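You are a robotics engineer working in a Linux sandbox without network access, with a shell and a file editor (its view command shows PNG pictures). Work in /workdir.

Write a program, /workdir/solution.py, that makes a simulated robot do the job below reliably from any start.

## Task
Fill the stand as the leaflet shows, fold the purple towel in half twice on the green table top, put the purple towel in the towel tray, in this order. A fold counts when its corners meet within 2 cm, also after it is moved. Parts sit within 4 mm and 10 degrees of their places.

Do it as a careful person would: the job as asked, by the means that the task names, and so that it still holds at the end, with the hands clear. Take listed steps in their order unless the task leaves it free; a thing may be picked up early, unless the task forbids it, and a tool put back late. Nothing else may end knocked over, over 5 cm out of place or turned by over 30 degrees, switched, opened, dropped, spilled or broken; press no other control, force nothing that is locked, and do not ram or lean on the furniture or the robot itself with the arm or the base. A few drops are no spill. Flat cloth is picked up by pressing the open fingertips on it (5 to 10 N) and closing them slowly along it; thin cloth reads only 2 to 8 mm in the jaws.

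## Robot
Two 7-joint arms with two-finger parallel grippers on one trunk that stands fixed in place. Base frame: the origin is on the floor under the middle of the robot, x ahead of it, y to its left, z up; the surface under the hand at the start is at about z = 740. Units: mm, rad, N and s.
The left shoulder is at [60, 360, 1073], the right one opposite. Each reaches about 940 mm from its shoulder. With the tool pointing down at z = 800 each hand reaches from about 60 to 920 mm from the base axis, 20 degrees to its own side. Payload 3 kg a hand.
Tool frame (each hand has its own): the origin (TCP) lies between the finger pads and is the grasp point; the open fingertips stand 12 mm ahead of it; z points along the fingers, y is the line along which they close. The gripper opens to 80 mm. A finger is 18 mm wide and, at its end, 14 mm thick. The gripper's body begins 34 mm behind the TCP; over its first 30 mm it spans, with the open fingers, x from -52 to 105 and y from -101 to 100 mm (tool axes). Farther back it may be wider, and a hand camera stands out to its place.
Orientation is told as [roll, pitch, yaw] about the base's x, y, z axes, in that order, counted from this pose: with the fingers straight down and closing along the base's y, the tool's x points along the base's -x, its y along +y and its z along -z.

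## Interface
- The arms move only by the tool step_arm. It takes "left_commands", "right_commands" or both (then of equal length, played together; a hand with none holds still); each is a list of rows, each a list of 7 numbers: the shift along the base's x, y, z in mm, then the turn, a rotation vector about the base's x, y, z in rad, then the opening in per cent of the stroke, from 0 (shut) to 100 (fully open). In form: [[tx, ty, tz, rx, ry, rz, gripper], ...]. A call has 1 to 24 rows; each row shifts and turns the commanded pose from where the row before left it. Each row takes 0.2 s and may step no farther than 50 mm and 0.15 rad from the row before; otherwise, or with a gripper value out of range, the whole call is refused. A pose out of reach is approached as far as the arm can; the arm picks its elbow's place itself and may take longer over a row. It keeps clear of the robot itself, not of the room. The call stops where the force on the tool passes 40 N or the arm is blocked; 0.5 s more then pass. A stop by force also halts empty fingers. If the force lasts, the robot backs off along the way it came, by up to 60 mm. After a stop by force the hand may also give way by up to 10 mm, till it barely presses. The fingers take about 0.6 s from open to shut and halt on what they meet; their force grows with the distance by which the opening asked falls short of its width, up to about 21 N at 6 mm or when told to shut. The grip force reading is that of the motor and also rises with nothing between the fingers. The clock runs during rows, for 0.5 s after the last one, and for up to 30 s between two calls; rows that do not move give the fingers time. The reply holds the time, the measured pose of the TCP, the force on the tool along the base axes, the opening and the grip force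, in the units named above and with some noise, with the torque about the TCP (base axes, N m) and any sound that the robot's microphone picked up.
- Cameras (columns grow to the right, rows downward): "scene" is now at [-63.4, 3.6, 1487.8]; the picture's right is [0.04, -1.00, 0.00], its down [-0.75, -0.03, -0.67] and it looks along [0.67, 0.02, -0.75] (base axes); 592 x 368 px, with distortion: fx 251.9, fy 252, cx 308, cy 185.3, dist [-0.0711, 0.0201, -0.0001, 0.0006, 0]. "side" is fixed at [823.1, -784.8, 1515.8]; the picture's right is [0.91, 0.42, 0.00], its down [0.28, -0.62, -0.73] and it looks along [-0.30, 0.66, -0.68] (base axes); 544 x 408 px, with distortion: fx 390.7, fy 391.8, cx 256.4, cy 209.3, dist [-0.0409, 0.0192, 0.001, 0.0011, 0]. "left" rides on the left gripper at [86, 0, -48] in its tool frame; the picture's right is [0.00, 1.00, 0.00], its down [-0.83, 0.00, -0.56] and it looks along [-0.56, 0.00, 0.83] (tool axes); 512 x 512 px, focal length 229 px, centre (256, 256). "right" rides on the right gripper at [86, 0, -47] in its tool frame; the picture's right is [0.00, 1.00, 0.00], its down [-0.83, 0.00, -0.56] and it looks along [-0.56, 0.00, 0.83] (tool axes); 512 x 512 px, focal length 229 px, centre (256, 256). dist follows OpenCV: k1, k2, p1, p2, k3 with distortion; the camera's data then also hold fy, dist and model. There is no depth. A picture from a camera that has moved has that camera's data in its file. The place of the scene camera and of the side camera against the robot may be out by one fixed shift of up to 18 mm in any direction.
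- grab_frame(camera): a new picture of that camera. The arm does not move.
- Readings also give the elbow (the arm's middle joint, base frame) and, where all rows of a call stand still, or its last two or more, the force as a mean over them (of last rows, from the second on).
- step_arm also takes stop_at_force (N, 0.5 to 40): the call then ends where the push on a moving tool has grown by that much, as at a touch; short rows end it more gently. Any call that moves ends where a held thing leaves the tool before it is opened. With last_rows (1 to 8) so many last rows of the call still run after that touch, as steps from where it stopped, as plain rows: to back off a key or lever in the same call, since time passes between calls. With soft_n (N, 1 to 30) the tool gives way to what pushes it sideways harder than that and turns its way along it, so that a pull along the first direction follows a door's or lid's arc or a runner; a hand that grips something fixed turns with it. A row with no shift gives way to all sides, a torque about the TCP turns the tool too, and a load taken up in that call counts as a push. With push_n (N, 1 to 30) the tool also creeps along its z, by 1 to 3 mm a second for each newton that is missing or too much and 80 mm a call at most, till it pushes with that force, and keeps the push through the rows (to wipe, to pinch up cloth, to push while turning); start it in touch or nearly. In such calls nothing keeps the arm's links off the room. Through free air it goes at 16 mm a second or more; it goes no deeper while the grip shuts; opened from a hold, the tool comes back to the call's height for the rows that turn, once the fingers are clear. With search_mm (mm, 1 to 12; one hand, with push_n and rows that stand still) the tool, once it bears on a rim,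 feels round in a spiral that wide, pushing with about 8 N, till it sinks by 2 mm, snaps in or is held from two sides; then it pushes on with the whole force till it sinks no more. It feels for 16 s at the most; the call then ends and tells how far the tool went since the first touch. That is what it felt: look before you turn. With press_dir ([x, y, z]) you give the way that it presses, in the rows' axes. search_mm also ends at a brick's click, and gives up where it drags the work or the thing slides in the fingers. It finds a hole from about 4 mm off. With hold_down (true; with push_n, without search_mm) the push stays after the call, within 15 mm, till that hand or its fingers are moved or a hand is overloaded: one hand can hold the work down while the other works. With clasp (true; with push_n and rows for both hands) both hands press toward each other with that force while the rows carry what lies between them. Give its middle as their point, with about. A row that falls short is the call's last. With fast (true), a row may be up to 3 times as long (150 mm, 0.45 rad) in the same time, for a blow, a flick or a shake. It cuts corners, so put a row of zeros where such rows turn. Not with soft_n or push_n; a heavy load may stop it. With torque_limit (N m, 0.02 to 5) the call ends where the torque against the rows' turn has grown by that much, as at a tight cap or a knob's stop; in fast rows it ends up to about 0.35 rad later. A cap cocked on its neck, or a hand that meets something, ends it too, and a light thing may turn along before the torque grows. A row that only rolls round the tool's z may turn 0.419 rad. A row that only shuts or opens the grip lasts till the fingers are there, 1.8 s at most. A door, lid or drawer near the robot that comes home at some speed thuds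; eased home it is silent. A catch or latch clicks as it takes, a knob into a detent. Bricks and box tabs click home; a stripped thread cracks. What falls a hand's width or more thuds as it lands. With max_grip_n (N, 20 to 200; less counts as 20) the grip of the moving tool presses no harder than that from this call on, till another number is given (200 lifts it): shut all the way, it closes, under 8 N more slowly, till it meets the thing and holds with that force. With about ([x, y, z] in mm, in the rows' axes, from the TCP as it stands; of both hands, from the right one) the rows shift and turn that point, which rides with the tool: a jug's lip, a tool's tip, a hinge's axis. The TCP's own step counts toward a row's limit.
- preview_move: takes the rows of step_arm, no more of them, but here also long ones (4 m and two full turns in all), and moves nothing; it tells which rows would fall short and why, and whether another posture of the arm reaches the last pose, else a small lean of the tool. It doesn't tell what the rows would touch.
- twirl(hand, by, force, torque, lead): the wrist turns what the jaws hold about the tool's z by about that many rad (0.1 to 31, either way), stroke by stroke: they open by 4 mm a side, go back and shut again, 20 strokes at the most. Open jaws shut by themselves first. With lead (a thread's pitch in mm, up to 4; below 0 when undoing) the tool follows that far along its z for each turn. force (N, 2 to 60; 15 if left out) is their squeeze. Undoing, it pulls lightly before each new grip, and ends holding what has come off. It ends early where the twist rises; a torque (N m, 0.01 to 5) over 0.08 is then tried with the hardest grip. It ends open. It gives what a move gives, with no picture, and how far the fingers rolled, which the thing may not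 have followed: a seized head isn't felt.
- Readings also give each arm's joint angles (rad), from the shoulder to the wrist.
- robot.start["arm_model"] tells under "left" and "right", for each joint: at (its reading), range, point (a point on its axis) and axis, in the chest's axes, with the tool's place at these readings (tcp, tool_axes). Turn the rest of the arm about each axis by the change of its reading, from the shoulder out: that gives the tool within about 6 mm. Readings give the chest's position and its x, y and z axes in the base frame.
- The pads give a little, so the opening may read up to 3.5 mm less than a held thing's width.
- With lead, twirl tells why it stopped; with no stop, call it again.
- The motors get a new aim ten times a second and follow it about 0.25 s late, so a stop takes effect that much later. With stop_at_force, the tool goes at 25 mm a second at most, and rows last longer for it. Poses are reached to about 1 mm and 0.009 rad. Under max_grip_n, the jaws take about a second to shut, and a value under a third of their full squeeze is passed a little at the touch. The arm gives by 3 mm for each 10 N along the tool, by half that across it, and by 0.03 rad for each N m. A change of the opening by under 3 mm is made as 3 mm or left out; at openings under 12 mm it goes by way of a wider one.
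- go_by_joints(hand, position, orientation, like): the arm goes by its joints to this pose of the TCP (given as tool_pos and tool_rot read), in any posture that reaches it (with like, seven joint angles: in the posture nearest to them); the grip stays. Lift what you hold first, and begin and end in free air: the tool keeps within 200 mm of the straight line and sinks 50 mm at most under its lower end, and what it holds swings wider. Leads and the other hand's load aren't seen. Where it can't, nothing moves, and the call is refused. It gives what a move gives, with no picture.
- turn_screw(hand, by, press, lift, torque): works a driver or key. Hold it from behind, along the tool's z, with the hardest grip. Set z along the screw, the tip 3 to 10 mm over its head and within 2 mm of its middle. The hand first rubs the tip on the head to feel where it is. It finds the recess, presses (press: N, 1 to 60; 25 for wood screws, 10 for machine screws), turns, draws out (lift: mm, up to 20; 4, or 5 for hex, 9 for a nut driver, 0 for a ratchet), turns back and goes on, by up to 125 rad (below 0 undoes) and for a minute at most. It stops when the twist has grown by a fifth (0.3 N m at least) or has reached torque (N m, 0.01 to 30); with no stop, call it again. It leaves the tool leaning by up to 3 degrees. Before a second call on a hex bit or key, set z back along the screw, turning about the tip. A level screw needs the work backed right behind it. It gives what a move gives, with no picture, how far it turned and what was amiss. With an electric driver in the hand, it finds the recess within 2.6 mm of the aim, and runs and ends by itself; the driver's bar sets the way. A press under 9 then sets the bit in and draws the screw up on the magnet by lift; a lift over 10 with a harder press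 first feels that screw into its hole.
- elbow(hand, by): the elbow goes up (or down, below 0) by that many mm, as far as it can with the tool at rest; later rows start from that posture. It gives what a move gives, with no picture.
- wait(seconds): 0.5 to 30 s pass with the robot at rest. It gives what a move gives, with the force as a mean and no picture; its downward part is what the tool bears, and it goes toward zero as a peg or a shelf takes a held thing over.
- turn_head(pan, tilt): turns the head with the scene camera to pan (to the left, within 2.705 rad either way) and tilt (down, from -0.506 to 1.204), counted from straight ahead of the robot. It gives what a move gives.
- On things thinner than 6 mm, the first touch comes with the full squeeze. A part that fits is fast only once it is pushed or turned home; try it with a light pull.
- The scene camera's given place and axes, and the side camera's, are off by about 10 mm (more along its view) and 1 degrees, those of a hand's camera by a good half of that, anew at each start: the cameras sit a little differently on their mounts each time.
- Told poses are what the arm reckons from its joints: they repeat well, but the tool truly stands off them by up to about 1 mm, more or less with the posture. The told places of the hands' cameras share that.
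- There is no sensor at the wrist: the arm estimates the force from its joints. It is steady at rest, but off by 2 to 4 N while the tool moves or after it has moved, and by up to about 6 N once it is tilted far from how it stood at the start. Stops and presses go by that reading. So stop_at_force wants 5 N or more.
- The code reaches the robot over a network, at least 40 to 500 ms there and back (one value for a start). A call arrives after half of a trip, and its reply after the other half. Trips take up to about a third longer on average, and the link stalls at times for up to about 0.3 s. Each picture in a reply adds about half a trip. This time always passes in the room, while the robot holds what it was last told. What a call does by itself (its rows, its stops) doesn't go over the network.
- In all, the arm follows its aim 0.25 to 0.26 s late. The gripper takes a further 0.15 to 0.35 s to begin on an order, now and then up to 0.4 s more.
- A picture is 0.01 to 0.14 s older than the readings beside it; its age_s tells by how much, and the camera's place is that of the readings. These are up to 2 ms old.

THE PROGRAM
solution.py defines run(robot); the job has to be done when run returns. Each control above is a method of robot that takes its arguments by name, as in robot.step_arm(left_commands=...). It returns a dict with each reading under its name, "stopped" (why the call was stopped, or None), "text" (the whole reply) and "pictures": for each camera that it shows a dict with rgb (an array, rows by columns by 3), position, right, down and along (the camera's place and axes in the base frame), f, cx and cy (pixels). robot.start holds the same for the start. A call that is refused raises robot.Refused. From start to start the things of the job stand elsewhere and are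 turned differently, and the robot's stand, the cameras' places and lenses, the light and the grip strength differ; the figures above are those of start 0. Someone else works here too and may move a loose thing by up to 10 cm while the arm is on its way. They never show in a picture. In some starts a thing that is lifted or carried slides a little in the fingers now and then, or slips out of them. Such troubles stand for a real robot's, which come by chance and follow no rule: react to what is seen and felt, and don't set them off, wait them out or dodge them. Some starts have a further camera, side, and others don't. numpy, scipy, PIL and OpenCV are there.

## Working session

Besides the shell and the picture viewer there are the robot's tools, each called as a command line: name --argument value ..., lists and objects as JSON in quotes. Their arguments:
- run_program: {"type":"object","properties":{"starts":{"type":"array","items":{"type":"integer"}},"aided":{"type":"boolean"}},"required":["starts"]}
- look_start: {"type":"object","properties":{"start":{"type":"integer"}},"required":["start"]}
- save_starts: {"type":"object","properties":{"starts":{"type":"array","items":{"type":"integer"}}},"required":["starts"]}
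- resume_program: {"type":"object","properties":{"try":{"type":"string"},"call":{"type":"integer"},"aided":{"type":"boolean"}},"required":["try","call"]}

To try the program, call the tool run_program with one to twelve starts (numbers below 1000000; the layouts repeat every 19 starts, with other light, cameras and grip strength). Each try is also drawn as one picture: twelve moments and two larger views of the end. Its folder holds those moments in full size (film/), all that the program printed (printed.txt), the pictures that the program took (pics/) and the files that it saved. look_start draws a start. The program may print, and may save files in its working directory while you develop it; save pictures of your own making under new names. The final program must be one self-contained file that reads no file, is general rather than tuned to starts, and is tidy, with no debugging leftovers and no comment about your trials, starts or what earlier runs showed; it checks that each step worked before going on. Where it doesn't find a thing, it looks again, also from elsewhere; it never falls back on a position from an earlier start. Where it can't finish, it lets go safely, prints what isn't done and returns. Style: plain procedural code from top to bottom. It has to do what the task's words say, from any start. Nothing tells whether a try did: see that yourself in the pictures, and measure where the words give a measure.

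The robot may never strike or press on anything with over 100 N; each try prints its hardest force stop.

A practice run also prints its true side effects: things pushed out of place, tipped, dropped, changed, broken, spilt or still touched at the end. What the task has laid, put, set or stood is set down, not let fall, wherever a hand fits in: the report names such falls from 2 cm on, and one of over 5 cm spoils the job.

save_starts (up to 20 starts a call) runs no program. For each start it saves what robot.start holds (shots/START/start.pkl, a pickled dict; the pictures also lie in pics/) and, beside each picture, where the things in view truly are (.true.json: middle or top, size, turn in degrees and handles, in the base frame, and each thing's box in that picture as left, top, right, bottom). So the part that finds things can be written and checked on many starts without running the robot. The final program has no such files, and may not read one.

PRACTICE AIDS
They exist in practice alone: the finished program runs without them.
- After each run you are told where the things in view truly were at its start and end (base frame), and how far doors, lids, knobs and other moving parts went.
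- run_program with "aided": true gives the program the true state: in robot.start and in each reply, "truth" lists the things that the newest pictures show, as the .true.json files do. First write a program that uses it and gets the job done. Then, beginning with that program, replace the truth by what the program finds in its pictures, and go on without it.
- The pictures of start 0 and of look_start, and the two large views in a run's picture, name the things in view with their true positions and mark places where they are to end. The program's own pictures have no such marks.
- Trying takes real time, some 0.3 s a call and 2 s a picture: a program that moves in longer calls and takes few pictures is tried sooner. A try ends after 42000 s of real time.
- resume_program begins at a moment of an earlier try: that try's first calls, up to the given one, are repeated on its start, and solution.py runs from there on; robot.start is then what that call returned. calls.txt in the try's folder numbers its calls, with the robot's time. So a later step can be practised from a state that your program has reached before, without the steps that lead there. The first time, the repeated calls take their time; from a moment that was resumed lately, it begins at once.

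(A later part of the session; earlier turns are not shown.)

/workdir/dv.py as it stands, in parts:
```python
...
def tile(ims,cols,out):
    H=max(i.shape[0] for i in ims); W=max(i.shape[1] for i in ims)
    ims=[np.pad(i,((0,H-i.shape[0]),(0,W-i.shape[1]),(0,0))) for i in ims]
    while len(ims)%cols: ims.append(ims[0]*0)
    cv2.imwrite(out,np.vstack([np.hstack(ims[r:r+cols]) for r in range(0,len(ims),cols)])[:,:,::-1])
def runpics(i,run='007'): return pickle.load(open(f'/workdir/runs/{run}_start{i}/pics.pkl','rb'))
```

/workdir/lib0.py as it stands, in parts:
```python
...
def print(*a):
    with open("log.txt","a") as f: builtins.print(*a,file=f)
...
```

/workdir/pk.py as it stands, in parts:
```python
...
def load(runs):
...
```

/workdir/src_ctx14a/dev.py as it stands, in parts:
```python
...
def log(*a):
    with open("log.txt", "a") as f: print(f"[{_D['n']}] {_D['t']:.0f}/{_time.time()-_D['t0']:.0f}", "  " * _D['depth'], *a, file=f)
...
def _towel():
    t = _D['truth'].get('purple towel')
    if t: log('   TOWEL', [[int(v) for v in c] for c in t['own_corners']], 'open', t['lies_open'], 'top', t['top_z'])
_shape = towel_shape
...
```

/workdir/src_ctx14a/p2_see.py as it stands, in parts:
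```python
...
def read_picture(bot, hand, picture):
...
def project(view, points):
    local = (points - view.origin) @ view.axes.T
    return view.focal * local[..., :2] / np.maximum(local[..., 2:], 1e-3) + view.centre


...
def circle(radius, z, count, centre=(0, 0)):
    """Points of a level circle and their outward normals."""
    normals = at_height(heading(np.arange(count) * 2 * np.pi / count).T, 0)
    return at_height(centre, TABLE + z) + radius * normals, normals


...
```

```bash
cd /workdir && for r in 047_start100 049_start110 050_start208; do echo $r; grep -n "^SKEW\|^FOLD_GAP\|^FOLD_OFF\|^HEM_GAP\|^PACKET_" runs/$r/solution.py; grep -n "spot = middle\|middle, yaw =" runs/$r/solution.py; done
cat > mc.py <<'E'
from pk import *
np.set_printoptions(precision=1,suppress=True,linewidth=200)
D=load(['047','049','050'])
for run in ('047','049','050'):
    G=[d for d in D if d['name'].startswith(run) and pdist(d['table']).max()<35]
    T=np.array([d['table']-d['table'][2] for d in G])
    print(run,len(G),len([d for d in D if d['name'].startswith(run)]));print(np.median(T,0).T); print(T.std(0).T)
for d in D:
    if 'tray' in d:
        t=d['table']-d['table'][2]; r=d['tray']-d['tray'][2]
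        print(d['name'],'len %.1f w %.1f'%(d['strip'][1],d['strip'][0]),d['g2'],d['g3'],'table',t[[0,1,3]].ravel(),'%.0f'%pdist(t).max(),'tray',r[[0,1,3]].ravel(),'%.1f'%pdist(r).max())
E
python3 mc.py
```

```text
047_start100
1184:FOLD_GAP = 48.0
1494:SKEW = 0.35
1495:HEM_GAP = 50.0
1496:PACKET_GAP = 70.0
1565:    middle, yaw = (own_end + other_end) / 2 + 12 * open_side, near_angle(bearing(along) - np.pi / 2, 0.0, np.pi)
1573:        spot = middle - radius * np.cos(angle) * along + (3 * along + 4 * open_side) * angle / np.pi
049_start110
1203:FOLD_GAP = 48.0
1513:SKEW = 0.35
1514:HEM_GAP = 50.0
1515:PACKET_GAP = 70.0
1516:PACKET_OFFSET = 24.0
1586:    middle, yaw = (own_end + other_end) / 2 + 12 * open_side, near_angle(bearing(along) - np.pi / 2, 0.0, np.pi)
1594:        spot = middle - radius * np.cos(angle) * along + (3 * along + 4 * open_side) * angle / np.pi
050_start208
1206:FOLD_GAP = 50.0
1517:SKEW = 0.35
1518:HEM_GAP = 50.0
1519:PACKET_GAP = 70.0
1520:PACKET_OFFSET = 24.0
1590:    middle, yaw = (own_end + other_end) / 2 + 12 * open_side, near_angle(bearing(along) - np.pi / 2, 0.0, np.pi)
1598:        spot = middle - radius * np.cos(angle) * along + (3 * along + 4 * open_side) * angle / np.pi
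047 13 15
[[ -4.5  -1.4   0.  -13.5]
 [-11.7  -1.2   0.   -6.2]]
[[3.7 5.3 0.  5.3]
 [3.  2.7 0.  3.9]]
049 7 9
[[ -8.6   1.4   0.  -14.3]
 [-13.1  -1.1   0.   -7.2]]
[[10.7 10.6  0.  13.5]
 [14.9 11.4  0.  12.5]]
050 22 24
[[ -6.6  -0.2   0.  -10.8]
 [-14.1  -1.3   0.   -7.1]]
[[7.7 5.9 0.  9.7]
 [5.7 5.1 0.  6.4]]
047:100 len 457.7 w 136.3 (8.5, 7.0) (17.4, 11.2) table [ -4.5 -12.8   1.8  -5.1 -19.4  -9.2] 22 tray [ -5.5  -7.    2.6  -5.4  -9.3 -15.4] 18.0
047:100 len 455.3 w 137.1 (13.7, 12.8) (13.9, 11.4) table [ -0.4 -12.    6.   -1.2 -11.1  -2.7] 17 tray [  0.8  -4.    7.1  -3.2  -2.  -14.3] 14.4
047:102 len 450.0 w 136.8 (12.6, 7.3) (15.0, 12.6) table [ -1.3 -13.    0.2  -1.4 -13.6   0.6] 18 tray [  2.2 -16.    3.9  -3.7  -7.2 -10. ] 16.1
047:104 len 460.7 w 137.5 (8.1, 6.9) (18.3, 12.6) table [-9.7 -8.3  1.8 -3.2 -4.8 -9.6] 13 tray [-15.5  -8.6  -3.1  -4.4  10.5 -16. ] 27.0
047:105 len 457.1 w 134.7 (7.8, 6.7) (16.6, 15.1) table [  1.5  -9.1   9.4  -5.7   0.7 -12.2] 12 tray [  4.9  -7.5   9.5  -4.    4.5 -13.6] 14.3
047:105 len 450.8 w 137.3 (9.2, 6.5) (15.1, 12.4) table [ -8.7 -15.9  -2.8  -0.5 -19.   -6.2] 20 tray [ -7.5 -16.4  -1.1  -0.9 -16.8  -7.5] 18.4
047:107 len 455.6 w 137.1 (8.8, 6.8) (16.8, 15.1) table [ -4.5 -10.3  -1.4  -1.7 -12.2  -8.4] 15 tray [ -2.9 -12.7  -0.5  -3.   -2.4 -15.8] 16.0
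047:107 len 456.8 w 137.8 (8.4, 6.6) (15.8, 14.8) table [-2.5 -6.6  1.2  0.8 -8.4 -5.3] 11 tray [ -2.4  -3.8   3.1   0.7  -3.2 -12.8] 14.9
047:108 len 457.1 w 135.6 (11.8, 7.6) (17.4, 15.4) table [ -5.8 -16.1  -7.    2.9 -16.   -1.2] 19 tray [  0.1 -20.6  -8.5   0.9 -14.3  -4.7] 23.2
047:108 len 460.5 w 135.3 (9.0, 6.7) (17.6, 12.3) table [ -3.2  -6.9  -7.9   4.2 -12.2  -7.6] 14 tray [  3.4  -7.3  -4.7   4.8 -53.2 -37.1] 64.8
047:112 len 455.8 w 136.8 (7.0, 6.2) (16.2, 14.5) table [ -3.9 -11.7  -2.    0.2 -14.4  -3.9] 15 tray [-1.3 -9.  -3.   1.1 -6.3 -8.8] 10.8
047:112 len 454.6 w 136.8 (10.0, 7.2) (16.5, 14.2) table [ -6.4 -14.8  -8.    1.2 -14.   -0.6] 16 tray [ -5.5 -16.2  -7.    0.8  -8.7 -10.3] 17.1
047:113 len 460.9 w 136.7 (9.0, 5.9) (16.5, 14.5) table [-12.5 -10.4  -8.1  -1.6 -13.5  -9.3] 16 tray [-16.3  -9.3  -7.1   0.4  -7.1 -11.6] 18.8
049:103 len 464.6 w 135.1 (7.3, 5.9) (12.7, 12.2) table [ 14. -26.  26. -23.  24. -18.] 35 tray [ 17.5 -23.2  28.2 -21.4  30.1 -21.8] 37.2
049:106 len 463.8 w 137.8 (7.3, 6.3) (14.5, 13.8) table [ -8.6  -7.5   1.7  -1.1 -15.  -11.6] 20 tray [-10.1 -12.5   1.2  -5.3  -5.  -18.4] 19.1
049:109 len 459.0 w 138.5 (10.7, 9.0) (15.7, 13.6) table [ -7.9 -18.6  -1.3  -5.9 -14.5  -9.3] 20 tray [ -8.5 -20.9   0.2  -5.1  -6.8 -17.1] 22.6
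049:111 len 465.3 w 137.7 (8.8, 6.6) (13.4, 12.6) table [ 23.5 -26.5  29.4 -30.6  30.6 -20.6] 42 tray [ 22.3 -24.7  30.2 -26.9  35.4 -21.1] 41.2
049:114 len 465.7 w 136.5 (10.1, 7.0) (14.3, 12.3) table [ -4.  -20.8  13.9 -22.7 -13.  -40.4] 42 tray [ -4.9 -22.7  17.9 -24.4  12.8 -23.6] 30.2
049:115 len 456.6 w 137.9 (13.0, 6.6) (16.0, 14.8) table [  3.2 -13.1   1.4   2.6  -3.7  -4.8] 16 tray [  7.  -16.8   3.9   0.9   2.2 -13.9] 18.2
049:119 len 458.5 w 137.0 (9.4, 6.2) (14.4, 12.4) table [-10.4  -8.5  -8.8   4.4 -13.1  -2.3] 13 tray [-12.1 -12.1  -6.9  -2.2  -1.7 -16.6] 17.1
049:121 len 463.5 w 131.9 (7.4, 7.0) (14.3, 12.4) table [-11.3  23.4   5.9  18.  -14.3  24.4] 28 tray [-26.5  30.9  -7.2  27.5 -24.8  34.5] 42.5
050:200 len 457.6 w 134.3 (12.2, 7.8) (15.1, 13.8) table [ -6.4 -13.6  -3.5   2.  -13.3  -7.4] 16 tray [ -0.3 -15.   -2.    1.   -6.2 -11.9] 16.1
050:201 len 455.7 w 134.1 (7.8, 6.8) (15.1, 11.1) table [  2.9 -10.2   4.2  -2.7  -5.8  -7. ] 11 tray [  6.9 -11.7  11.1  -9.2   3.6 -14.4] 14.9
050:202 len 457.5 w 134.8 (9.8, 6.2) (13.3, 11.7) table [ -6.1 -16.   -0.2  -1.  -12.2  -7.2] 17 tray [-11.6 -15.9  -0.8  -3.9  -2.6 -16.8] 19.7
050:202 len 452.2 w 136.5 (9.8, 7.0) (13.3, 10.5) table [ -6.8 -15.9  -3.4  -1.3 -15.5  -4.6] 17 tray [  -5.8  -16.1    2.4    1.5   -8.3 -166.5] 168.3
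050:202 len 455.8 w 133.7 (8.2, 7.0) (14.0, 12.9) table [-15.3 -19.2  -3.6  -2.3 -15.8  -6.9] 25 tray [-13.6 -18.9  -6.4  -1.9  -8.8 -14.7] 23.3
050:203 len 459.6 w 137.1 (11.9, 6.4) (14.8, 14.2) table [ -5.8 -12.7  -1.1  -0.9  -6.4  -6.6] 14 tray [ -0.6 -15.5   2.8  -3.5  -1.1 -13.6] 15.5
050:204 len 457.8 w 135.5 (13.0, 12.1) (18.0, 12.3) table [12.6 -5.9 15.2  1.9 13.8 11.1] 18 tray [12.7 -3.3 14.2  1.6  7.8 17.3] 21.2
050:204 len 462.2 w 135.6 (7.0, 6.6) (16.5, 12.3) table [-10.   -0.5   6.9  -1.3 -10.8 -15.5] 23 tray [-11.8   2.2   9.2   1.1   5.2 -18.6] 26.9
050:205 len 455.4 w 135.3 (13.6, 9.0) (16.1, 12.8) table [ -8.  -14.5  -3.3  -3.8  -8.5  -6.4] 17 tray [ -9.5 -11.1  -2.5  -5.5  -1.4 -12.6] 14.6
050:206 len 460.7 w 134.2 (8.2, 7.0) (16.8, 15.4) table [ -5.5  -8.7   0.8  -3.1  -8.6 -10.5] 14 tray [ -4.  -13.8  -0.3  -4.   -0.1 -16. ] 16.0
050:207 len 461.5 w 136.9 (7.4, 6.3) (15.2, 12.6) table [ -7.6 -11.6  -0.1  -3.  -11.5 -10.4] 16 tray [ -5.3 -13.3  -0.8  -4.    2.  -18.9] 19.0
050:208 len 460.9 w 136.0 (7.5, 5.1) (12.6, 9.9) table [  4.3 -13.7   7.6   4.1   2.2 -14.4] 19 tray [ 11.1 -10.1  10.8   2.1  15.4 -21.5] 26.4
050:209 len 461.4 w 133.9 (6.9, 6.2) (16.1, 13.3) table [ -0.4  -6.    6.8  -3.4   3.3 -11.2] 12 tray [ -1.4  -7.9   7.7  -5.5   9.6 -19.7] 21.9
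050:210 len 452.2 w 137.5 (9.2, 7.0) (13.8, 12.1) table [  0.6 -15.5   0.3  -1.  -10.8  -2.3] 17 tray [  3.4 -19.7  -0.5  -3.1  -7.2  -9.8] 20.0
050:211 len 454.1 w 132.6 (7.0, 6.5) (16.0, 14.9) table [ -9.5  -7.4  -3.9   1.3 -12.4  -5.1] 13 tray [ -8.9 -10.   -5.6  -2.2  -6.5 -13.4] 14.9
```

```bash
cd /workdir && cat > mc2.py <<'E'
from pk import *
from itertools import product
np.set_printoptions(precision=1,suppress=True,linewidth=200)
D=load(['047','049','050'])
G=[d for d in D if pdist(d['table']).max()<30 and d['name']!='049:121' and abs(d['strip'][1]-457.8)>0.01]
T=np.array([d['table']-d['table'][2] for d in G]); L=np.array([d['strip'][1] for d in G])
S=np.array([(d['tray']-d['table'])-(d['tray']-d['table'])[2] for d in G if 'tray' in d and pdist(d['tray']).max()<30])
print(len(T),len(S))
s=-T[:,3,1]; print('len vs s',np.polyfit(L-457,s,1),np.std(s-np.polyval(np.polyfit(L-457,s,1),L-457)))
print('B2 along vs len',np.polyfit(L-457,T[:,1,1],1),'A2',np.polyfit(L-457,T[:,0,1],1))
d=-T[:,3,0]; print('B2 across vs d',np.polyfit(d-10,T[:,1,0],1),'A2',np.polyfit(d-10,T[:,0,0],1))
rng=np.random.default_rng(0); N=40000
i=rng.integers(len(T),size=N); j=rng.integers(len(S),size=N); e=rng.normal(size=(N,4,2))*1.0; ev=rng.normal(size=(2,N))*1.3; el=rng.normal(size=N)*1
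def spread(P): return np.linalg.norm(P[:,:,None]-P[:,None],axis=3).max(axis=(1,2))
def seen(P):
    tips=np.stack([P[np.arange(N),np.argmax(P@np.array([np.cos(a),np.sin(a)]),axis=1)] for a in np.radians([25,45,65])]+[P[:,0]],axis=1)
    return spread(tips)
def sim(ds,dd,la,lx,lim,thr):
    P=T[i]+e
    P[:,3]+=(dd,ds); P[:,1]+=(lx+0.3*dd,la+0.35*ds); P[:,0]+=(lx+0.5*dd,la-0.5*ds)
    Q=P+S[j]
    ok1=L[i]-ds+el<lim; ok2=seen(P)+ev[0]<thr; ok3=seen(Q)+ev[1]<thr
    acc=ok1&ok2&ok3
    return acc.mean(), (spread(Q)[acc]>20).mean(), ok1.mean(), ok2[ok1].mean(), ok3[ok1&ok2].mean(), (spread(P)[acc]>20).mean()
print('now',np.round(sim(0,0,0,0,462.5,18.5),3).tolist())
for ds,dd in ((0,0),(1.5,2),(3,4),(4.5,6)):
  for la,lx in ((0,0),(2,0),(2,2),(3.5,0),(3.5,2),(5,0),(2,-2),(3.5,-2)):
    for lim in (460.5,458.5):
        print(ds,dd,la,lx,lim,np.round(sim(ds,dd,la,lx,lim,18.5),3).tolist(),end='   ')
    print()
E
python3 mc2.py
```

```text
40 30
len vs s [0.8 6.1] 4.772731486994781
B2 along vs len [-0.3 -1.3] A2 [  0.4 -13.1]
B2 across vs d [-0.5 -0.4] A2 [-0.6 -6. ]
now [0.53, 0.2, 0.938, 0.685, 0.826, 0.077]
0 0 0 0 460.5 [0.431, 0.16, 0.763, 0.685, 0.825, 0.071]   0 0 0 0 458.5 [0.341, 0.136, 0.566, 0.731, 0.824, 0.07]   
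0 0 2 0 460.5 [0.489, 0.181, 0.763, 0.735, 0.872, 0.072]   0 0 2 0 458.5 [0.386, 0.152, 0.566, 0.774, 0.881, 0.068]   
0 0 2 2 460.5 [0.507, 0.195, 0.763, 0.753, 0.882, 0.103]   0 0 2 2 458.5 [0.395, 0.169, 0.566, 0.783, 0.892, 0.107]   
0 0 3.5 0 460.5 [0.513, 0.216, 0.763, 0.756, 0.889, 0.076]   0 0 3.5 0 458.5 [0.401, 0.182, 0.566, 0.785, 0.903, 0.073]   
0 0 3.5 2 460.5 [0.527, 0.24, 0.763, 0.772, 0.895, 0.109]   0 0 3.5 2 458.5 [0.408, 0.209, 0.566, 0.792, 0.911, 0.115]   
0 0 5 0 460.5 [0.528, 0.28, 0.763, 0.773, 0.895, 0.084]   0 0 5 0 458.5 [0.409, 0.24, 0.566, 0.793, 0.911, 0.082]   
0 0 2 -2 460.5 [0.461, 0.178, 0.763, 0.71, 0.851, 0.064]   0 0 2 -2 458.5 [0.367, 0.145, 0.566, 0.756, 0.858, 0.059]   
0 0 3.5 -2 460.5 [0.489, 0.211, 0.763, 0.734, 0.873, 0.068]   0 0 3.5 -2 458.5 [0.388, 0.173, 0.566, 0.774, 0.886, 0.063]   
1.5 2 0 0 460.5 [0.462, 0.129, 0.905, 0.64, 0.798, 0.065]   1.5 2 0 0 458.5 [0.36, 0.102, 0.713, 0.636, 0.794, 0.07]   
1.5 2 2 0 460.5 [0.525, 0.157, 0.905, 0.687, 0.844, 0.064]   1.5 2 2 0 458.5 [0.414, 0.126, 0.713, 0.686, 0.845, 0.063]   
1.5 2 2 2 460.5 [0.543, 0.169, 0.905, 0.697, 0.861, 0.095]   1.5 2 2 2 458.5 [0.425, 0.141, 0.713, 0.695, 0.859, 0.1]   
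1.5 2 3.5 0 460.5 [0.551, 0.187, 0.905, 0.707, 0.861, 0.071]   1.5 2 3.5 0 458.5 [0.435, 0.151, 0.713, 0.706, 0.865, 0.069]   
1.5 2 3.5 2 460.5 [0.566, 0.202, 0.905, 0.715, 0.875, 0.094]   1.5 2 3.5 2 458.5 [0.445, 0.168, 0.713, 0.713, 0.876, 0.097]   
1.5 2 5 0 460.5 [0.565, 0.243, 0.905, 0.72, 0.868, 0.08]   1.5 2 5 0 458.5 [0.446, 0.199, 0.713, 0.719, 0.871, 0.078]   
1.5 2 2 -2 460.5 [0.494, 0.152, 0.905, 0.668, 0.817, 0.039]   1.5 2 2 -2 458.5 [0.394, 0.118, 0.713, 0.67, 0.824, 0.037]   
1.5 2 3.5 -2 460.5 [0.525, 0.187, 0.905, 0.692, 0.838, 0.052]   1.5 2 3.5 -2 458.5 [0.418, 0.148, 0.713, 0.694, 0.846, 0.046]   
3 4 0 0 460.5 [0.435, 0.113, 0.977, 0.583, 0.763, 0.058]   3 4 0 0 458.5 [0.38, 0.091, 0.863, 0.578, 0.762, 0.059]   
3 4 2 0 460.5 [0.491, 0.132, 0.977, 0.618, 0.814, 0.054]   3 4 2 0 458.5 [0.432, 0.106, 0.863, 0.615, 0.813, 0.044]   
3 4 2 2 460.5 [0.508, 0.149, 0.977, 0.623, 0.834, 0.11]   3 4 2 2 458.5 [0.446, 0.119, 0.863, 0.621, 0.832, 0.096]   
3 4 3.5 0 460.5 [0.514, 0.16, 0.977, 0.636, 0.827, 0.068]   3 4 3.5 0 458.5 [0.454, 0.131, 0.863, 0.634, 0.828, 0.052]   
3 4 3.5 2 460.5 [0.531, 0.177, 0.977, 0.641, 0.848, 0.112]   3 4 3.5 2 458.5 [0.468, 0.146, 0.863, 0.64, 0.847, 0.092]   
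3 4 5 0 460.5 [0.529, 0.205, 0.977, 0.65, 0.832, 0.089]   3 4 5 0 458.5 [0.467, 0.172, 0.863, 0.651, 0.832, 0.069]   
3 4 2 -2 460.5 [0.464, 0.124, 0.977, 0.606, 0.783, 0.021]   3 4 2 -2 458.5 [0.409, 0.099, 0.863, 0.604, 0.784, 0.017]   
3 4 3.5 -2 460.5 [0.488, 0.153, 0.977, 0.625, 0.799, 0.036]   3 4 3.5 -2 458.5 [0.432, 0.125, 0.863, 0.624, 0.802, 0.026]   
4.5 6 0 0 460.5 [0.378, 0.105, 0.998, 0.514, 0.738, 0.037]   4.5 6 0 0 458.5 [0.356, 0.103, 0.96, 0.506, 0.731, 0.039]   
4.5 6 2 0 460.5 [0.432, 0.117, 0.998, 0.55, 0.788, 0.04]   4.5 6 2 0 458.5 [0.409, 0.111, 0.96, 0.544, 0.783, 0.04]   
4.5 6 2 2 460.5 [0.451, 0.137, 0.998, 0.556, 0.814, 0.089]   4.5 6 2 2 458.5 [0.428, 0.13, 0.96, 0.55, 0.81, 0.088]   
4.5 6 3.5 0 460.5 [0.45, 0.136, 0.998, 0.564, 0.8, 0.04]   4.5 6 3.5 0 458.5 [0.427, 0.127, 0.96, 0.558, 0.796, 0.038]   
4.5 6 3.5 2 460.5 [0.467, 0.155, 0.998, 0.567, 0.827, 0.093]   4.5 6 3.5 2 458.5 [0.444, 0.144, 0.96, 0.561, 0.823, 0.088]   
4.5 6 5 0 460.5 [0.459, 0.171, 0.998, 0.574, 0.801, 0.055]   4.5 6 5 0 458.5 [0.436, 0.157, 0.96, 0.569, 0.798, 0.05]   
4.5 6 2 -2 460.5 [0.406, 0.108, 0.998, 0.54, 0.753, 0.018]   4.5 6 2 -2 458.5 [0.383, 0.104, 0.96, 0.534, 0.748, 0.018]   
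4.5 6 3.5 -2 460.5 [0.425, 0.127, 0.998, 0.558, 0.764, 0.016]   4.5 6 3.5 -2 458.5 [0.403, 0.118, 0.96, 0.552, 0.759, 0.015]   
```

```bash
cd /workdir && cat pv.py; grep -h "CHECK 1\|VERDICT\|felt_height" runs/050_start*/log.txt | awk '/CHECK/{printf "\n"} {gsub(/^\[[0-9]+\] [0-9]+\/[0-9]+ +/,""); printf "%s | ", $0}' | cut -c1-260 | head -30
```

```text
from off import *
items=[s.split(':') for s in sys.argv[1:]]; ims=[]
for st,k in items:
    P=runpics(int(st),'050'); T=[i for i,p in enumerate(P) if p.get('tag')=='aslant']; i=T[int(k)]
    for j in (i,i+1):
        im=np.clip(P[j]['pic']['rgb'][40:340,56:456]*1.35,0,255).astype(np.uint8).copy(); im=cv2.resize(im,None,fx=1.25,fy=1.25,interpolation=cv2.INTER_CUBIC)
        cv2.putText(im,f'{st}:{k}',(4,14),0,.5,(255,255,255)); ims.append(im)
tile(ims,4,'v/a.png')
= felt_height 765.70 0.0s | = felt_height 764.50 0.0s | VERDICT True [[5, -12], [7, 4], [10, 2], [-3, -6]] z [21, 15, 9, 3] MAX 15.3 | 
CHECK 1 [[4, -15], [2, 2], [4, 0], [-2, -11]] z [24, 20, 12, 7] MAX 16.1 | = felt_height 769.20 0.0s | = felt_height 768.10 0.0s | VERDICT True [[5, -16], [2, 2], [4, 0], [-2, -11]] z [24, 19, 12, 7] MAX 17.3 | = felt_height 765.50 0.0s | = felt_height 764.60 
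CHECK 1 [[3, 0], [7, 3], [-4, 12], [0, -3]] z [24, 18, 13, 7] MAX 14.9 | = felt_height 769.60 0.0s | = felt_height 769.10 0.0s | VERDICT True [[3, -1], [7, 3], [-4, 12], [0, -3]] z [24, 18, 13, 7] MAX 14.9 | = felt_height 765.10 0.0s | = felt_height 763.80 0.0
CHECK 1 [[-10, -14], [1, -2], [2, 2], [-1, -15]] z [26, 18, 12, 7] MAX 19.7 | = felt_height 768.90 0.0s | = felt_height 767.00 0.0s | VERDICT False [[-9, -13], [2, 0], [1, 4], [-1, -14]] z [26, 17, 11, 7] MAX 20.2 | = felt_height 765.30 0.0s | = felt_height 76
CHECK 1 [[-8, -17], [-1, 0], [5, 2], [-3, -13]] z [26, 18, 12, 7] MAX 23.3 | = felt_height 768.60 0.0s | = felt_height 766.90 0.0s | VERDICT False [[-8, -16], [-1, 0], [5, 2], [-3, -12]] z [26, 18, 12, 7] MAX 22.4 | = felt_height 765.00 0.1s | = felt_height 76
CHECK 1 [[-1, -7], [2, 5], [0, 9], [-1, -5]] z [25, 20, 12, 7] MAX 15.5 | = felt_height 768.40 0.0s | = felt_height 767.90 0.0s | VERDICT True [[0, -6], [3, 5], [0, 9], [-1, -5]] z [25, 20, 13, 7] MAX 15.3 | = felt_height 764.90 0.0s | = felt_height 761.50 0.0
CHECK 1 [[1, -11], [2, -7], [-12, -8], [-4, 9]] z [24, 17, 7, 7] MAX 21.2 | = felt_height 769.20 0.0s | = felt_height 767.30 0.0s | VERDICT False [[1, -11], [3, -7], [-12, -8], [-4, 8]] z [24, 17, 7, 7] MAX 20.2 | = felt_height 764.80 0.0s | = felt_height 763.
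CHECK 1 [[-17, 2], [4, 1], [-6, 0], [0, -19]] z [21, 13, 8, 7] MAX 26.9 | = felt_height 769.70 0.0s | = felt_height 767.50 0.0s | VERDICT False [[-17, 2], [4, 0], [-6, 0], [-1, -20]] z [20, 13, 8, 7] MAX 27.6 | = felt_height 766.00 0.0s | = felt_height 764.10 
CHECK 1 [[-4, -5], [3, 1], [6, 6], [5, -6]] z [28, 21, 14, 7] MAX 14.6 | = felt_height 769.20 0.0s | = felt_height 768.60 0.0s | VERDICT True [[-2, -3], [4, 3], [7, 8], [5, -5]] z [28, 21, 14, 7] MAX 14.3 | = felt_height 764.70 0.0s | = felt_height 763.50 0.0s
CHECK 1 [[0, -5], [4, 4], [4, 8], [4, -8]] z [25, 18, 10, 7] MAX 16.0 | = felt_height 769.80 0.0s | = felt_height 768.70 0.0s | VERDICT True [[1, -3], [5, 5], [4, 10], [4, -7]] z [24, 18, 10, 7] MAX 17.0 | = felt_height 764.60 0.0s | = felt_height 763.20 0.0s 
CHECK 1 [[-3, -5], [1, 4], [2, 8], [4, -11]] z [27, 16, 9, 7] MAX 19.0 | = felt_height 768.60 0.0s | = felt_height 768.00 0.0s | VERDICT True [[-3, -6], [1, 3], [3, 7], [4, -11]] z [26, 16, 9, 7] MAX 18.0 | = felt_height 765.10 0.0s | = felt_height 764.20 0.0s
CHECK 1 [[2, -8], [2, 4], [-9, 2], [6, -19]] z [26, 11, 7, 7] MAX 26.4 | = felt_height 769.40 0.0s | = felt_height 767.80 0.0s | VERDICT True [[3, -7], [2, 7], [-8, 4], [6, -19]] z [26, 10, 7, 7] MAX 26.9 | = felt_height 764.70 0.0s | = felt_height 764.00 0.0s
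CHECK 1 [[-5, 0], [4, 2], [-4, 8], [6, -12]] z [24, 18, 12, 7] MAX 21.9 | = felt_height 768.80 0.0s | = felt_height 768.60 0.0s | VERDICT True [[-5, 1], [4, 3], [-3, 9], [5, -12]] z [24, 17, 12, 7] MAX 22.0 | = felt_height 764.80 0.0s | = felt_height 764.10 0.
CHECK 1 [[2, -15], [-2, 2], [-2, 5], [-9, -5]] z [30, 17, 10, 7] MAX 20.0 | = felt_height 769.10 0.0s | = felt_height nan 0.0s | VERDICT True [[1, -16], [-2, 0], [-2, 4], [-10, -6]] z [29, 17, 10, 7] MAX 20.0 | = felt_height 764.80 0.0s | = felt_height 764.30 
CHECK 1 [[-5, -3], [-1, 5], [4, 7], [-2, -6]] z [25, 19, 13, 7] MAX 14.9 | = felt_height 768.70 0.0s | = felt_height 768.30 0.0s | VERDICT True [[-4, -2], [-1, 7], [5, 8], [-2, -5]] z [25, 19, 13, 7] MAX 14.9 | 
```

```bash
cd /workdir && cat off.py | head -40; cat > pv2.py <<'E'
from off import *
ims=[]
for st in sys.argv[1:]:
    P=runpics(int(st),'050'); T=[i for i,p in enumerate(P) if p.get('tag')=='aslant' and p['intray']]; i=T[-1]
    p=P[i]; pic=p['pic']
    bot=SimpleNamespace(reply=p['reply'],mount_error={'right':p['mount']},table_tone={'right':np.zeros(3)})
    v=read_picture(bot,'right',pic)
    C=np.array([t for t in p['truth'] if t['name']=='purple towel'][0]['own_corners'],float); C=C[np.argsort(-C[:,2])]
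    px=project(v,C); c=px.mean(0).astype(int); R=45; k=5
    im=np.clip(pic['rgb'][c[1]-R:c[1]+R,c[0]-R:c[0]+R]*1.5,0,255).astype(np.uint8).copy(); im=cv2.resize(im,None,fx=k,fy=k,interpolation=cv2.INTER_CUBIC)
    for q,col in zip(px,((255,255,255),(0,255,0),(255,255,0),(255,0,0))):
        u=((q-c+R+0.5)*k).astype(int); cv2.circle(im,tuple(int(x) for x in u),3,col,1)
    cv2.putText(im,f'{st}',(4,14),0,.5,(255,0,0)); ims.append(im)
tile(ims,3,'v/a.png')
E
python3 pv2.py 208 209 207 206 203 205
```

```text
import sys,time,glob
exec(''.join(open(f).read() for f in sorted(glob.glob('/workdir/src/p[0-9]*.py'))))
from dv import things,runpics,tile,pickle
np.set_printoptions(precision=1,suppress=True,linewidth=170)
NAMES={'beaker':'guest beaker','shampoo':'small shampoo bottle','bath foam':'small bath foam bottle','lotion':'small lotion bottle','soap':'guest soap'}
def new():
    return begin(SimpleNamespace(start={'left_finger_gap':80,'right_finger_gap':80}))
def views_of(bot,P):
    V=[]
    for v in P:
        h=v['hand']
        if 'reply' in v: bot.reply=v['reply']
        else:
            p=v['pic']; r,d,a=(np.array(p[k]) for k in ('right','down','along')); A=np.c_[-.83*d-.56*a,r,-.56*d+.83*a]
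            bot.reply={h+'_finger_gap':v.get('gap',80),h+'_tool_pos':p['position']-A@CAMERA_IN_TOOL,h+'_tool_rot':Rotation.from_matrix(A@TOOL_DOWN).as_euler('xyz'),h+'_joint angles':[0]*7}
        if v.get('mount') is not None: bot.mount_error[v['hand']]=v['mount']
        V.append(read_picture(bot,v['hand'],v['pic']))
    return V
def labelimg(v):
    C={GREEN:(60,110,60),WHITE:(255,255,255),WOOD:(140,90,40),PINK:(255,150,170),PURPLE:(140,0,200),ORANGE:(255,70,0),YELLOW:(255,255,0),BLUE:(0,60,255),GREY:(90,90,90)}
    im=np.zeros(v.colour.shape+(3,),np.uint8)
    for k,c in C.items(): im[v.colour==k]=c
    return im
def tplace(t): return np.r_[t['centre'][:2],np.radians(t['yaw'])]
def true_scene(i):
    bot,scene=new(); T=things(i); c=np.array(T['green table top']['top'][:2])
    scene.table=np.array([c-[360,690],c+[360,690]]); scene.stand.place=tplace(T['guest stand'])
    scene.tray.place=tplace(T['towel tray']) if 'towel tray' in T and 'centre' in T['towel tray'] else np.array([600,-450,-1.57])
    if 'guest stand leaflet' in T:
        p=tplace(T['guest stand leaflet']); p[2]+=np.pi/2; p[:2]-=96*heading(p[2]); scene.leaflet.place=p
    else: scene.leaflet.place=np.array([scene.stand.place[0]+150,scene.stand.place[1]-100,0])
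    for p in scene.parts: p.place=tplace(T[NAMES[p.name]])
    return bot,scene
```

View /workdir/v/a.png

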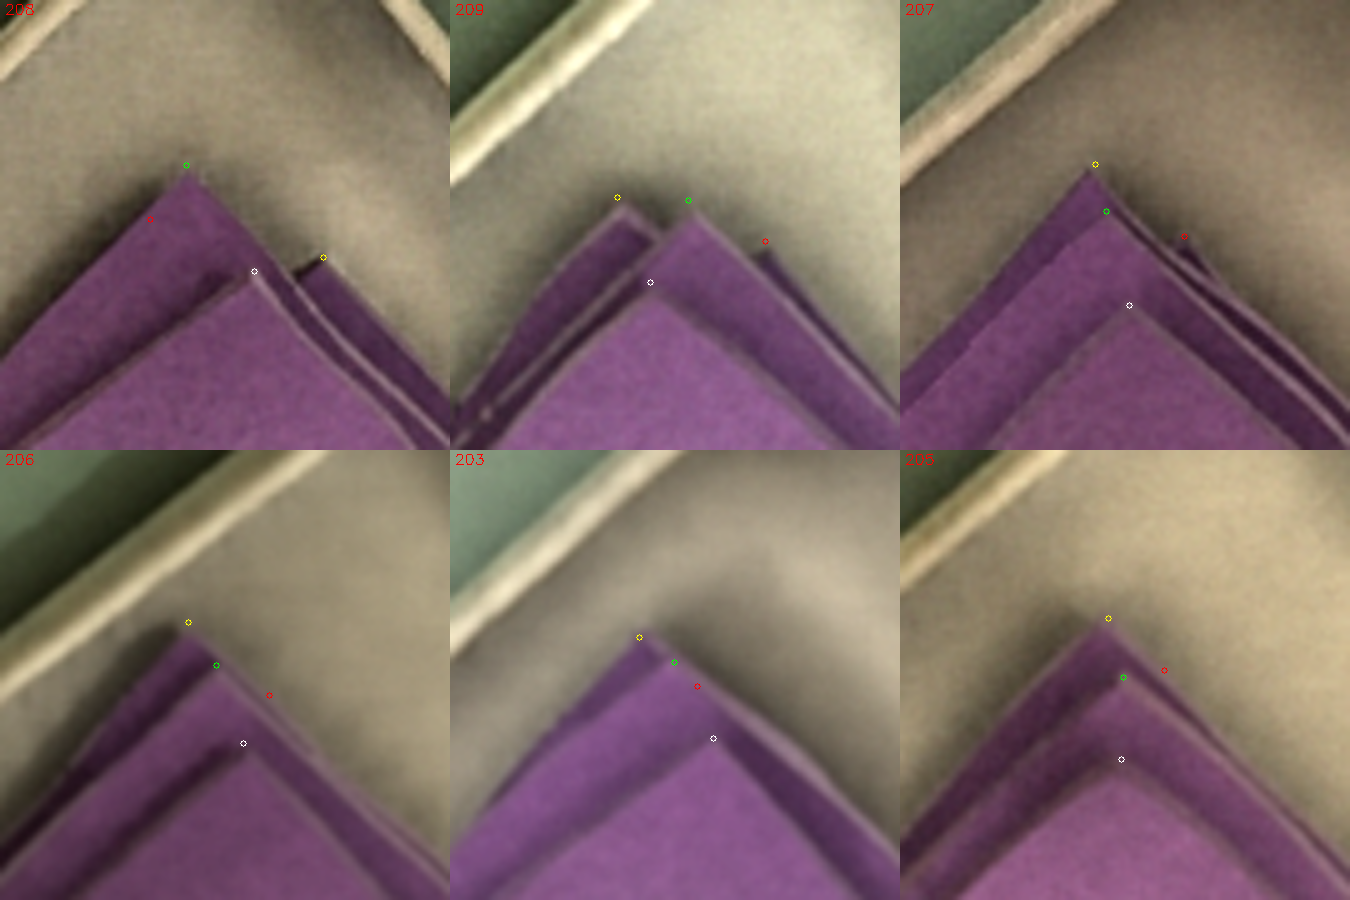

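```bash
cd /workdir && cat > mc3.py <<'E'
exec(open('mc2.py').read().split("def sim")[0])
e2=rng.normal(size=(2,N,2))*(2,1.2)
def seen2(P,k,vis):
    tips=[P[np.arange(N),np.argmax(P@np.array([np.cos(a),np.sin(a)]),axis=1)] for a in np.radians([25,45,65])]+[P[:,0]]
    v=(P[:,3,0]-P[:,2,0]>vis)
    tips.append(np.where(v[:,None],P[:,3]+e2[k],tips[1]))
    return spread(np.stack(tips,axis=1))
def sim(ds,dd,la,lx,lim,thr,vis=-8):
    P=T[i]+e
    P[:,3]+=(dd,ds); P[:,1]+=(lx+0.3*dd,la+0.35*ds); P[:,0]+=(lx+0.5*dd,la-0.5*ds)
    Q=P+S[j]
    ok1=L[i]-ds+el<lim; ok2=seen2(P,0,vis)+ev[0]<thr; ok3=seen2(Q,1,vis)+ev[1]<thr
    acc=ok1&ok2&ok3
    return acc.mean(), (spread(Q)[acc]>20).mean(), ok1.mean(), ok2[ok1].mean(), ok3[ok1&ok2].mean(), (spread(P)[acc]>20).mean()
for ds,dd in ((0,0),(1.5,2),(3,4)):
  for la,lx in ((0,0),(2,0),(2,2),(3.5,0),(3.5,2),(5,0),(2,-2),(3.5,-2)):
    for lim in (462.5,460.5):
        print(ds,dd,la,lx,lim,np.round(sim(ds,dd,la,lx,lim,18.5),3).tolist(),end='   ')
    print()
E
python3 mc3.py; cat > cyc.py <<'E'
import re,glob
for f in sorted(glob.glob('runs/050_start*/log.txt')):
    out=[]
    for l in open(f):
        m=re.match(r'\[(\d+)\] (\d+)/(\d+)\s+(.*)',l)
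        if not m: continue
        n,t,r,s=m.groups()
        for k,c in (('> spread_towel','S'),('> fold_l','L'),('> fold_c','C'),('> carry','T'),('> lay_by_diag','d'),('> lay_by_edge','e')):
            if s.startswith(k): out.append(c+(t if c.isupper() else ''))
    print(f[14:17],' '.join(out),'end',t,'real',r)
E
python3 cyc.py
```

```text
40 30
len vs s [0.8 6.1] 4.772731486994781
B2 along vs len [-0.3 -1.3] A2 [  0.4 -13.1]
B2 across vs d [-0.5 -0.4] A2 [-0.6 -6. ]
0 0 0 0 462.5 [0.425, 0.104, 0.938, 0.675, 0.672, 0.072]   0 0 0 0 460.5 [0.37, 0.1, 0.763, 0.679, 0.715, 0.076]   
0 0 2 0 462.5 [0.466, 0.124, 0.938, 0.717, 0.692, 0.072]   0 0 2 0 460.5 [0.41, 0.118, 0.763, 0.728, 0.738, 0.076]   
0 0 2 2 462.5 [0.479, 0.143, 0.938, 0.733, 0.697, 0.099]   0 0 2 2 460.5 [0.419, 0.139, 0.763, 0.742, 0.74, 0.107]   
0 0 3.5 0 462.5 [0.46, 0.142, 0.938, 0.738, 0.665, 0.078]   0 0 3.5 0 460.5 [0.408, 0.138, 0.763, 0.748, 0.715, 0.082]   
0 0 3.5 2 462.5 [0.466, 0.168, 0.938, 0.749, 0.664, 0.108]   0 0 3.5 2 460.5 [0.411, 0.164, 0.763, 0.758, 0.71, 0.115]   
0 0 5 0 462.5 [0.427, 0.172, 0.938, 0.75, 0.607, 0.092]   0 0 5 0 460.5 [0.383, 0.168, 0.763, 0.761, 0.659, 0.096]   
0 0 2 -2 462.5 [0.436, 0.115, 0.938, 0.691, 0.672, 0.064]   0 0 2 -2 460.5 [0.386, 0.11, 0.763, 0.703, 0.72, 0.068]   
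0 0 3.5 -2 462.5 [0.438, 0.133, 0.938, 0.715, 0.653, 0.071]   0 0 3.5 -2 460.5 [0.392, 0.126, 0.763, 0.728, 0.705, 0.074]   
1.5 2 0 0 462.5 [0.419, 0.069, 0.988, 0.628, 0.675, 0.058]   1.5 2 0 0 460.5 [0.395, 0.064, 0.905, 0.632, 0.691, 0.059]   
1.5 2 2 0 462.5 [0.462, 0.09, 0.988, 0.67, 0.699, 0.058]   1.5 2 2 0 460.5 [0.438, 0.084, 0.905, 0.676, 0.717, 0.054]   
1.5 2 2 2 462.5 [0.475, 0.111, 0.988, 0.675, 0.713, 0.092]   1.5 2 2 2 460.5 [0.452, 0.104, 0.905, 0.681, 0.732, 0.086]   
1.5 2 3.5 0 462.5 [0.46, 0.108, 0.988, 0.687, 0.678, 0.068]   1.5 2 3.5 0 460.5 [0.439, 0.102, 0.905, 0.694, 0.699, 0.063]   
1.5 2 3.5 2 462.5 [0.466, 0.13, 0.988, 0.69, 0.683, 0.094]   1.5 2 3.5 2 460.5 [0.445, 0.122, 0.905, 0.698, 0.704, 0.087]   
1.5 2 5 0 462.5 [0.429, 0.13, 0.988, 0.698, 0.623, 0.084]   1.5 2 5 0 460.5 [0.412, 0.123, 0.905, 0.706, 0.644, 0.078]   
1.5 2 2 -2 462.5 [0.435, 0.079, 0.988, 0.654, 0.674, 0.031]   1.5 2 2 -2 460.5 [0.413, 0.075, 0.905, 0.66, 0.692, 0.03]   
1.5 2 3.5 -2 462.5 [0.439, 0.096, 0.988, 0.674, 0.66, 0.043]   1.5 2 3.5 -2 460.5 [0.419, 0.091, 0.905, 0.681, 0.679, 0.041]   
3 4 0 0 462.5 [0.382, 0.056, 0.999, 0.563, 0.679, 0.044]   3 4 0 0 460.5 [0.372, 0.056, 0.977, 0.559, 0.681, 0.045]   
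3 4 2 0 462.5 [0.425, 0.064, 0.999, 0.599, 0.711, 0.034]   3 4 2 0 460.5 [0.416, 0.064, 0.977, 0.595, 0.716, 0.034]   
3 4 2 2 462.5 [0.434, 0.083, 0.999, 0.594, 0.731, 0.078]   3 4 2 2 460.5 [0.426, 0.082, 0.977, 0.591, 0.738, 0.077]   
3 4 3.5 0 462.5 [0.428, 0.077, 0.999, 0.615, 0.696, 0.041]   3 4 3.5 0 460.5 [0.421, 0.077, 0.977, 0.612, 0.703, 0.04]   
3 4 3.5 2 462.5 [0.436, 0.1, 0.999, 0.612, 0.713, 0.082]   3 4 3.5 2 460.5 [0.429, 0.097, 0.977, 0.609, 0.721, 0.079]   
3 4 5 0 462.5 [0.405, 0.095, 0.999, 0.628, 0.646, 0.062]   3 4 5 0 460.5 [0.4, 0.092, 0.977, 0.626, 0.654, 0.06]   
3 4 2 -2 462.5 [0.403, 0.053, 0.999, 0.594, 0.679, 0.011]   3 4 2 -2 460.5 [0.394, 0.054, 0.977, 0.591, 0.682, 0.011]   
3 4 3.5 -2 462.5 [0.409, 0.063, 0.999, 0.611, 0.67, 0.016]   3 4 3.5 -2 460.5 [0.401, 0.063, 0.977, 0.608, 0.675, 0.016]   
200 S188 d d e e e L463 C496 T552 end 632 real 3416
201 S243 d e e L442 C479 T535 end 619 real 3152
202 S170 d d e e e e L628 C672 T731 S798 d e e e e d e e e L1308 S1349 e e L1430 C1470 T1528 S1567 d e L1741 C1795 T1855 end 1928 real 11957
203 S167 d e d e d e e d e e L790 C820 S878 d e e L1042 C1074 T1140 end 1217 real 7660
204 S194 d e L312 S348 e e L439 C473 S526 d e e L696 S730 e e e e L889 C922 S980 d e e L1159 C1195 S1253 d e L1406 C1441 T1500 S1574 d e e e e e L1949 C1986 T2043 end 2108 real 12338
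205 S181 d e e L349 C383 T440 end 530 real 2746
206 S391 d d e e L622 C656 S711 d e e d e e e L1112 C1146 S1200 d e e L1391 C1426 T1481 end 1560 real 8468
207 S207 d e e e L412 C448 S513 d e e L739 C776 T854 end 944 real 4909
208 S175 d d e L380 C413 T472 end 556 real 3074
209 S187 d e e L357 C394 S425 d e e L570 C607 T667 end 755 real 3935
210 S241 d e e L411 C446 S500 d e e d e L801 C834 T888 end 952 real 5140
211 S179 d e L312 C349 T406 end 486 real 2477
```

```bash
cd /workdir && cat > mc4.py <<'E'
exec(open('mc3.py').read().split("def sim")[0])
from collections import Counter
def sim(ds,dd,la,lx,lim,thr,vis=-8,need=False,show=False):
    P=T[i]+e
    P[:,3]+=(dd,ds); P[:,1]+=(lx+0.3*dd,la+0.35*ds); P[:,0]+=(lx+0.5*dd,la-0.5*ds)
    Q=P+S[j]
    v=Q[:,3,0]-Q[:,2,0]>vis
    ok1=L[i]-ds+el<lim; ok2=seen2(P,0,vis)+ev[0]<thr; ok3=(seen2(Q,1,vis)+ev[1]<thr)&(v|(not need))
    acc=ok1&ok2&ok3; bad=acc&(spread(Q)>20)
    if show:
        print('visible share of bad',v[bad].mean(),'visible share of acc',v[acc].mean())
        M=np.linalg.norm(Q[:,:,None]-Q[:,None],axis=3).reshape(N,16).argmax(1)
        print(Counter((int(m)//4,int(m)%4) for m in M[bad]).most_common(4)); print(Counter(G[k]['name'] for k in i[bad]).most_common(6)); print(np.percentile(spread(Q)[bad],[25,50,75,90]))
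    return np.round([acc.mean(), (spread(Q)[acc]>20).mean(), ok1.mean(), ok2[ok1].mean(), ok3[ok1&ok2].mean(), (spread(P)[acc]>20).mean()],3).tolist()
print(sim(2.2,3,2,0,461,18.5,show=True))
for vis in (-8,-12):
  for need in (False,True):
    for thr in (19,18.5,18,17.5): print(vis,need,thr,sim(2.2,3,2,0,461,thr,vis,need))
E
python3 mc4.py
```

```text
Traceback (most recent call last):
  File "/workdir/mc4.py", line 1, in <module>
    exec(open('mc3.py').read().split("def sim")[0])
    ~~~~^^^^^^^^^^^^^^^^^^^^^^^^^^^^^^^^^^^^^^^^^^^
  File "<string>", line 1
    exec(open('mc2.py').read().split("
                                     ^
SyntaxError: unterminated string literal (detected at line 1)
```

```bash
cd /workdir && sed -i '1s/.*/exec(open("mc3.py").read().split("\\ndef sim")[0])/' mc4.py && python3 mc4.py
```

```text
40 30
len vs s [0.8 6.1] 4.772731486994781
B2 along vs len [-0.3 -1.3] A2 [  0.4 -13.1]
B2 across vs d [-0.5 -0.4] A2 [-0.6 -6. ]
visible share of bad 0.7023718439173681 visible share of acc 0.895974878675421
[((2, 3), 839), ((1, 3), 235), ((0, 3), 141), ((0, 1), 68)]
[('050:204', 294), ('047:105', 262), ('050:209', 222), ('047:100', 218), ('047:112', 66), ('047:108', 54)]
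[20.9 21.9 23.6 25.6]
[0.438, 0.075, 0.968, 0.637, 0.71, 0.043]
-8 False 19 [0.478, 0.082, 0.968, 0.668, 0.74, 0.046]
-8 False 18.5 [0.438, 0.075, 0.968, 0.637, 0.71, 0.043]
-8 False 18 [0.399, 0.068, 0.968, 0.605, 0.681, 0.041]
-8 False 17.5 [0.358, 0.065, 0.968, 0.572, 0.647, 0.04]
-8 True 19 [0.429, 0.067, 0.968, 0.668, 0.664, 0.032]
-8 True 18.5 [0.392, 0.058, 0.968, 0.637, 0.636, 0.028]
-8 True 18 [0.356, 0.051, 0.968, 0.605, 0.608, 0.025]
-8 True 17.5 [0.319, 0.046, 0.968, 0.572, 0.576, 0.022]
-12 False 19 [0.459, 0.078, 0.968, 0.643, 0.737, 0.038]
-12 False 18.5 [0.416, 0.07, 0.968, 0.609, 0.704, 0.033]
-12 False 18 [0.374, 0.063, 0.968, 0.574, 0.672, 0.03]
-12 False 17.5 [0.331, 0.059, 0.968, 0.538, 0.635, 0.028]
-12 True 19 [0.442, 0.067, 0.968, 0.643, 0.71, 0.033]
-12 True 18.5 [0.4, 0.059, 0.968, 0.609, 0.678, 0.028]
-12 True 18 [0.359, 0.051, 0.968, 0.574, 0.646, 0.025]
-12 True 17.5 [0.317, 0.047, 0.968, 0.538, 0.609, 0.022]
```

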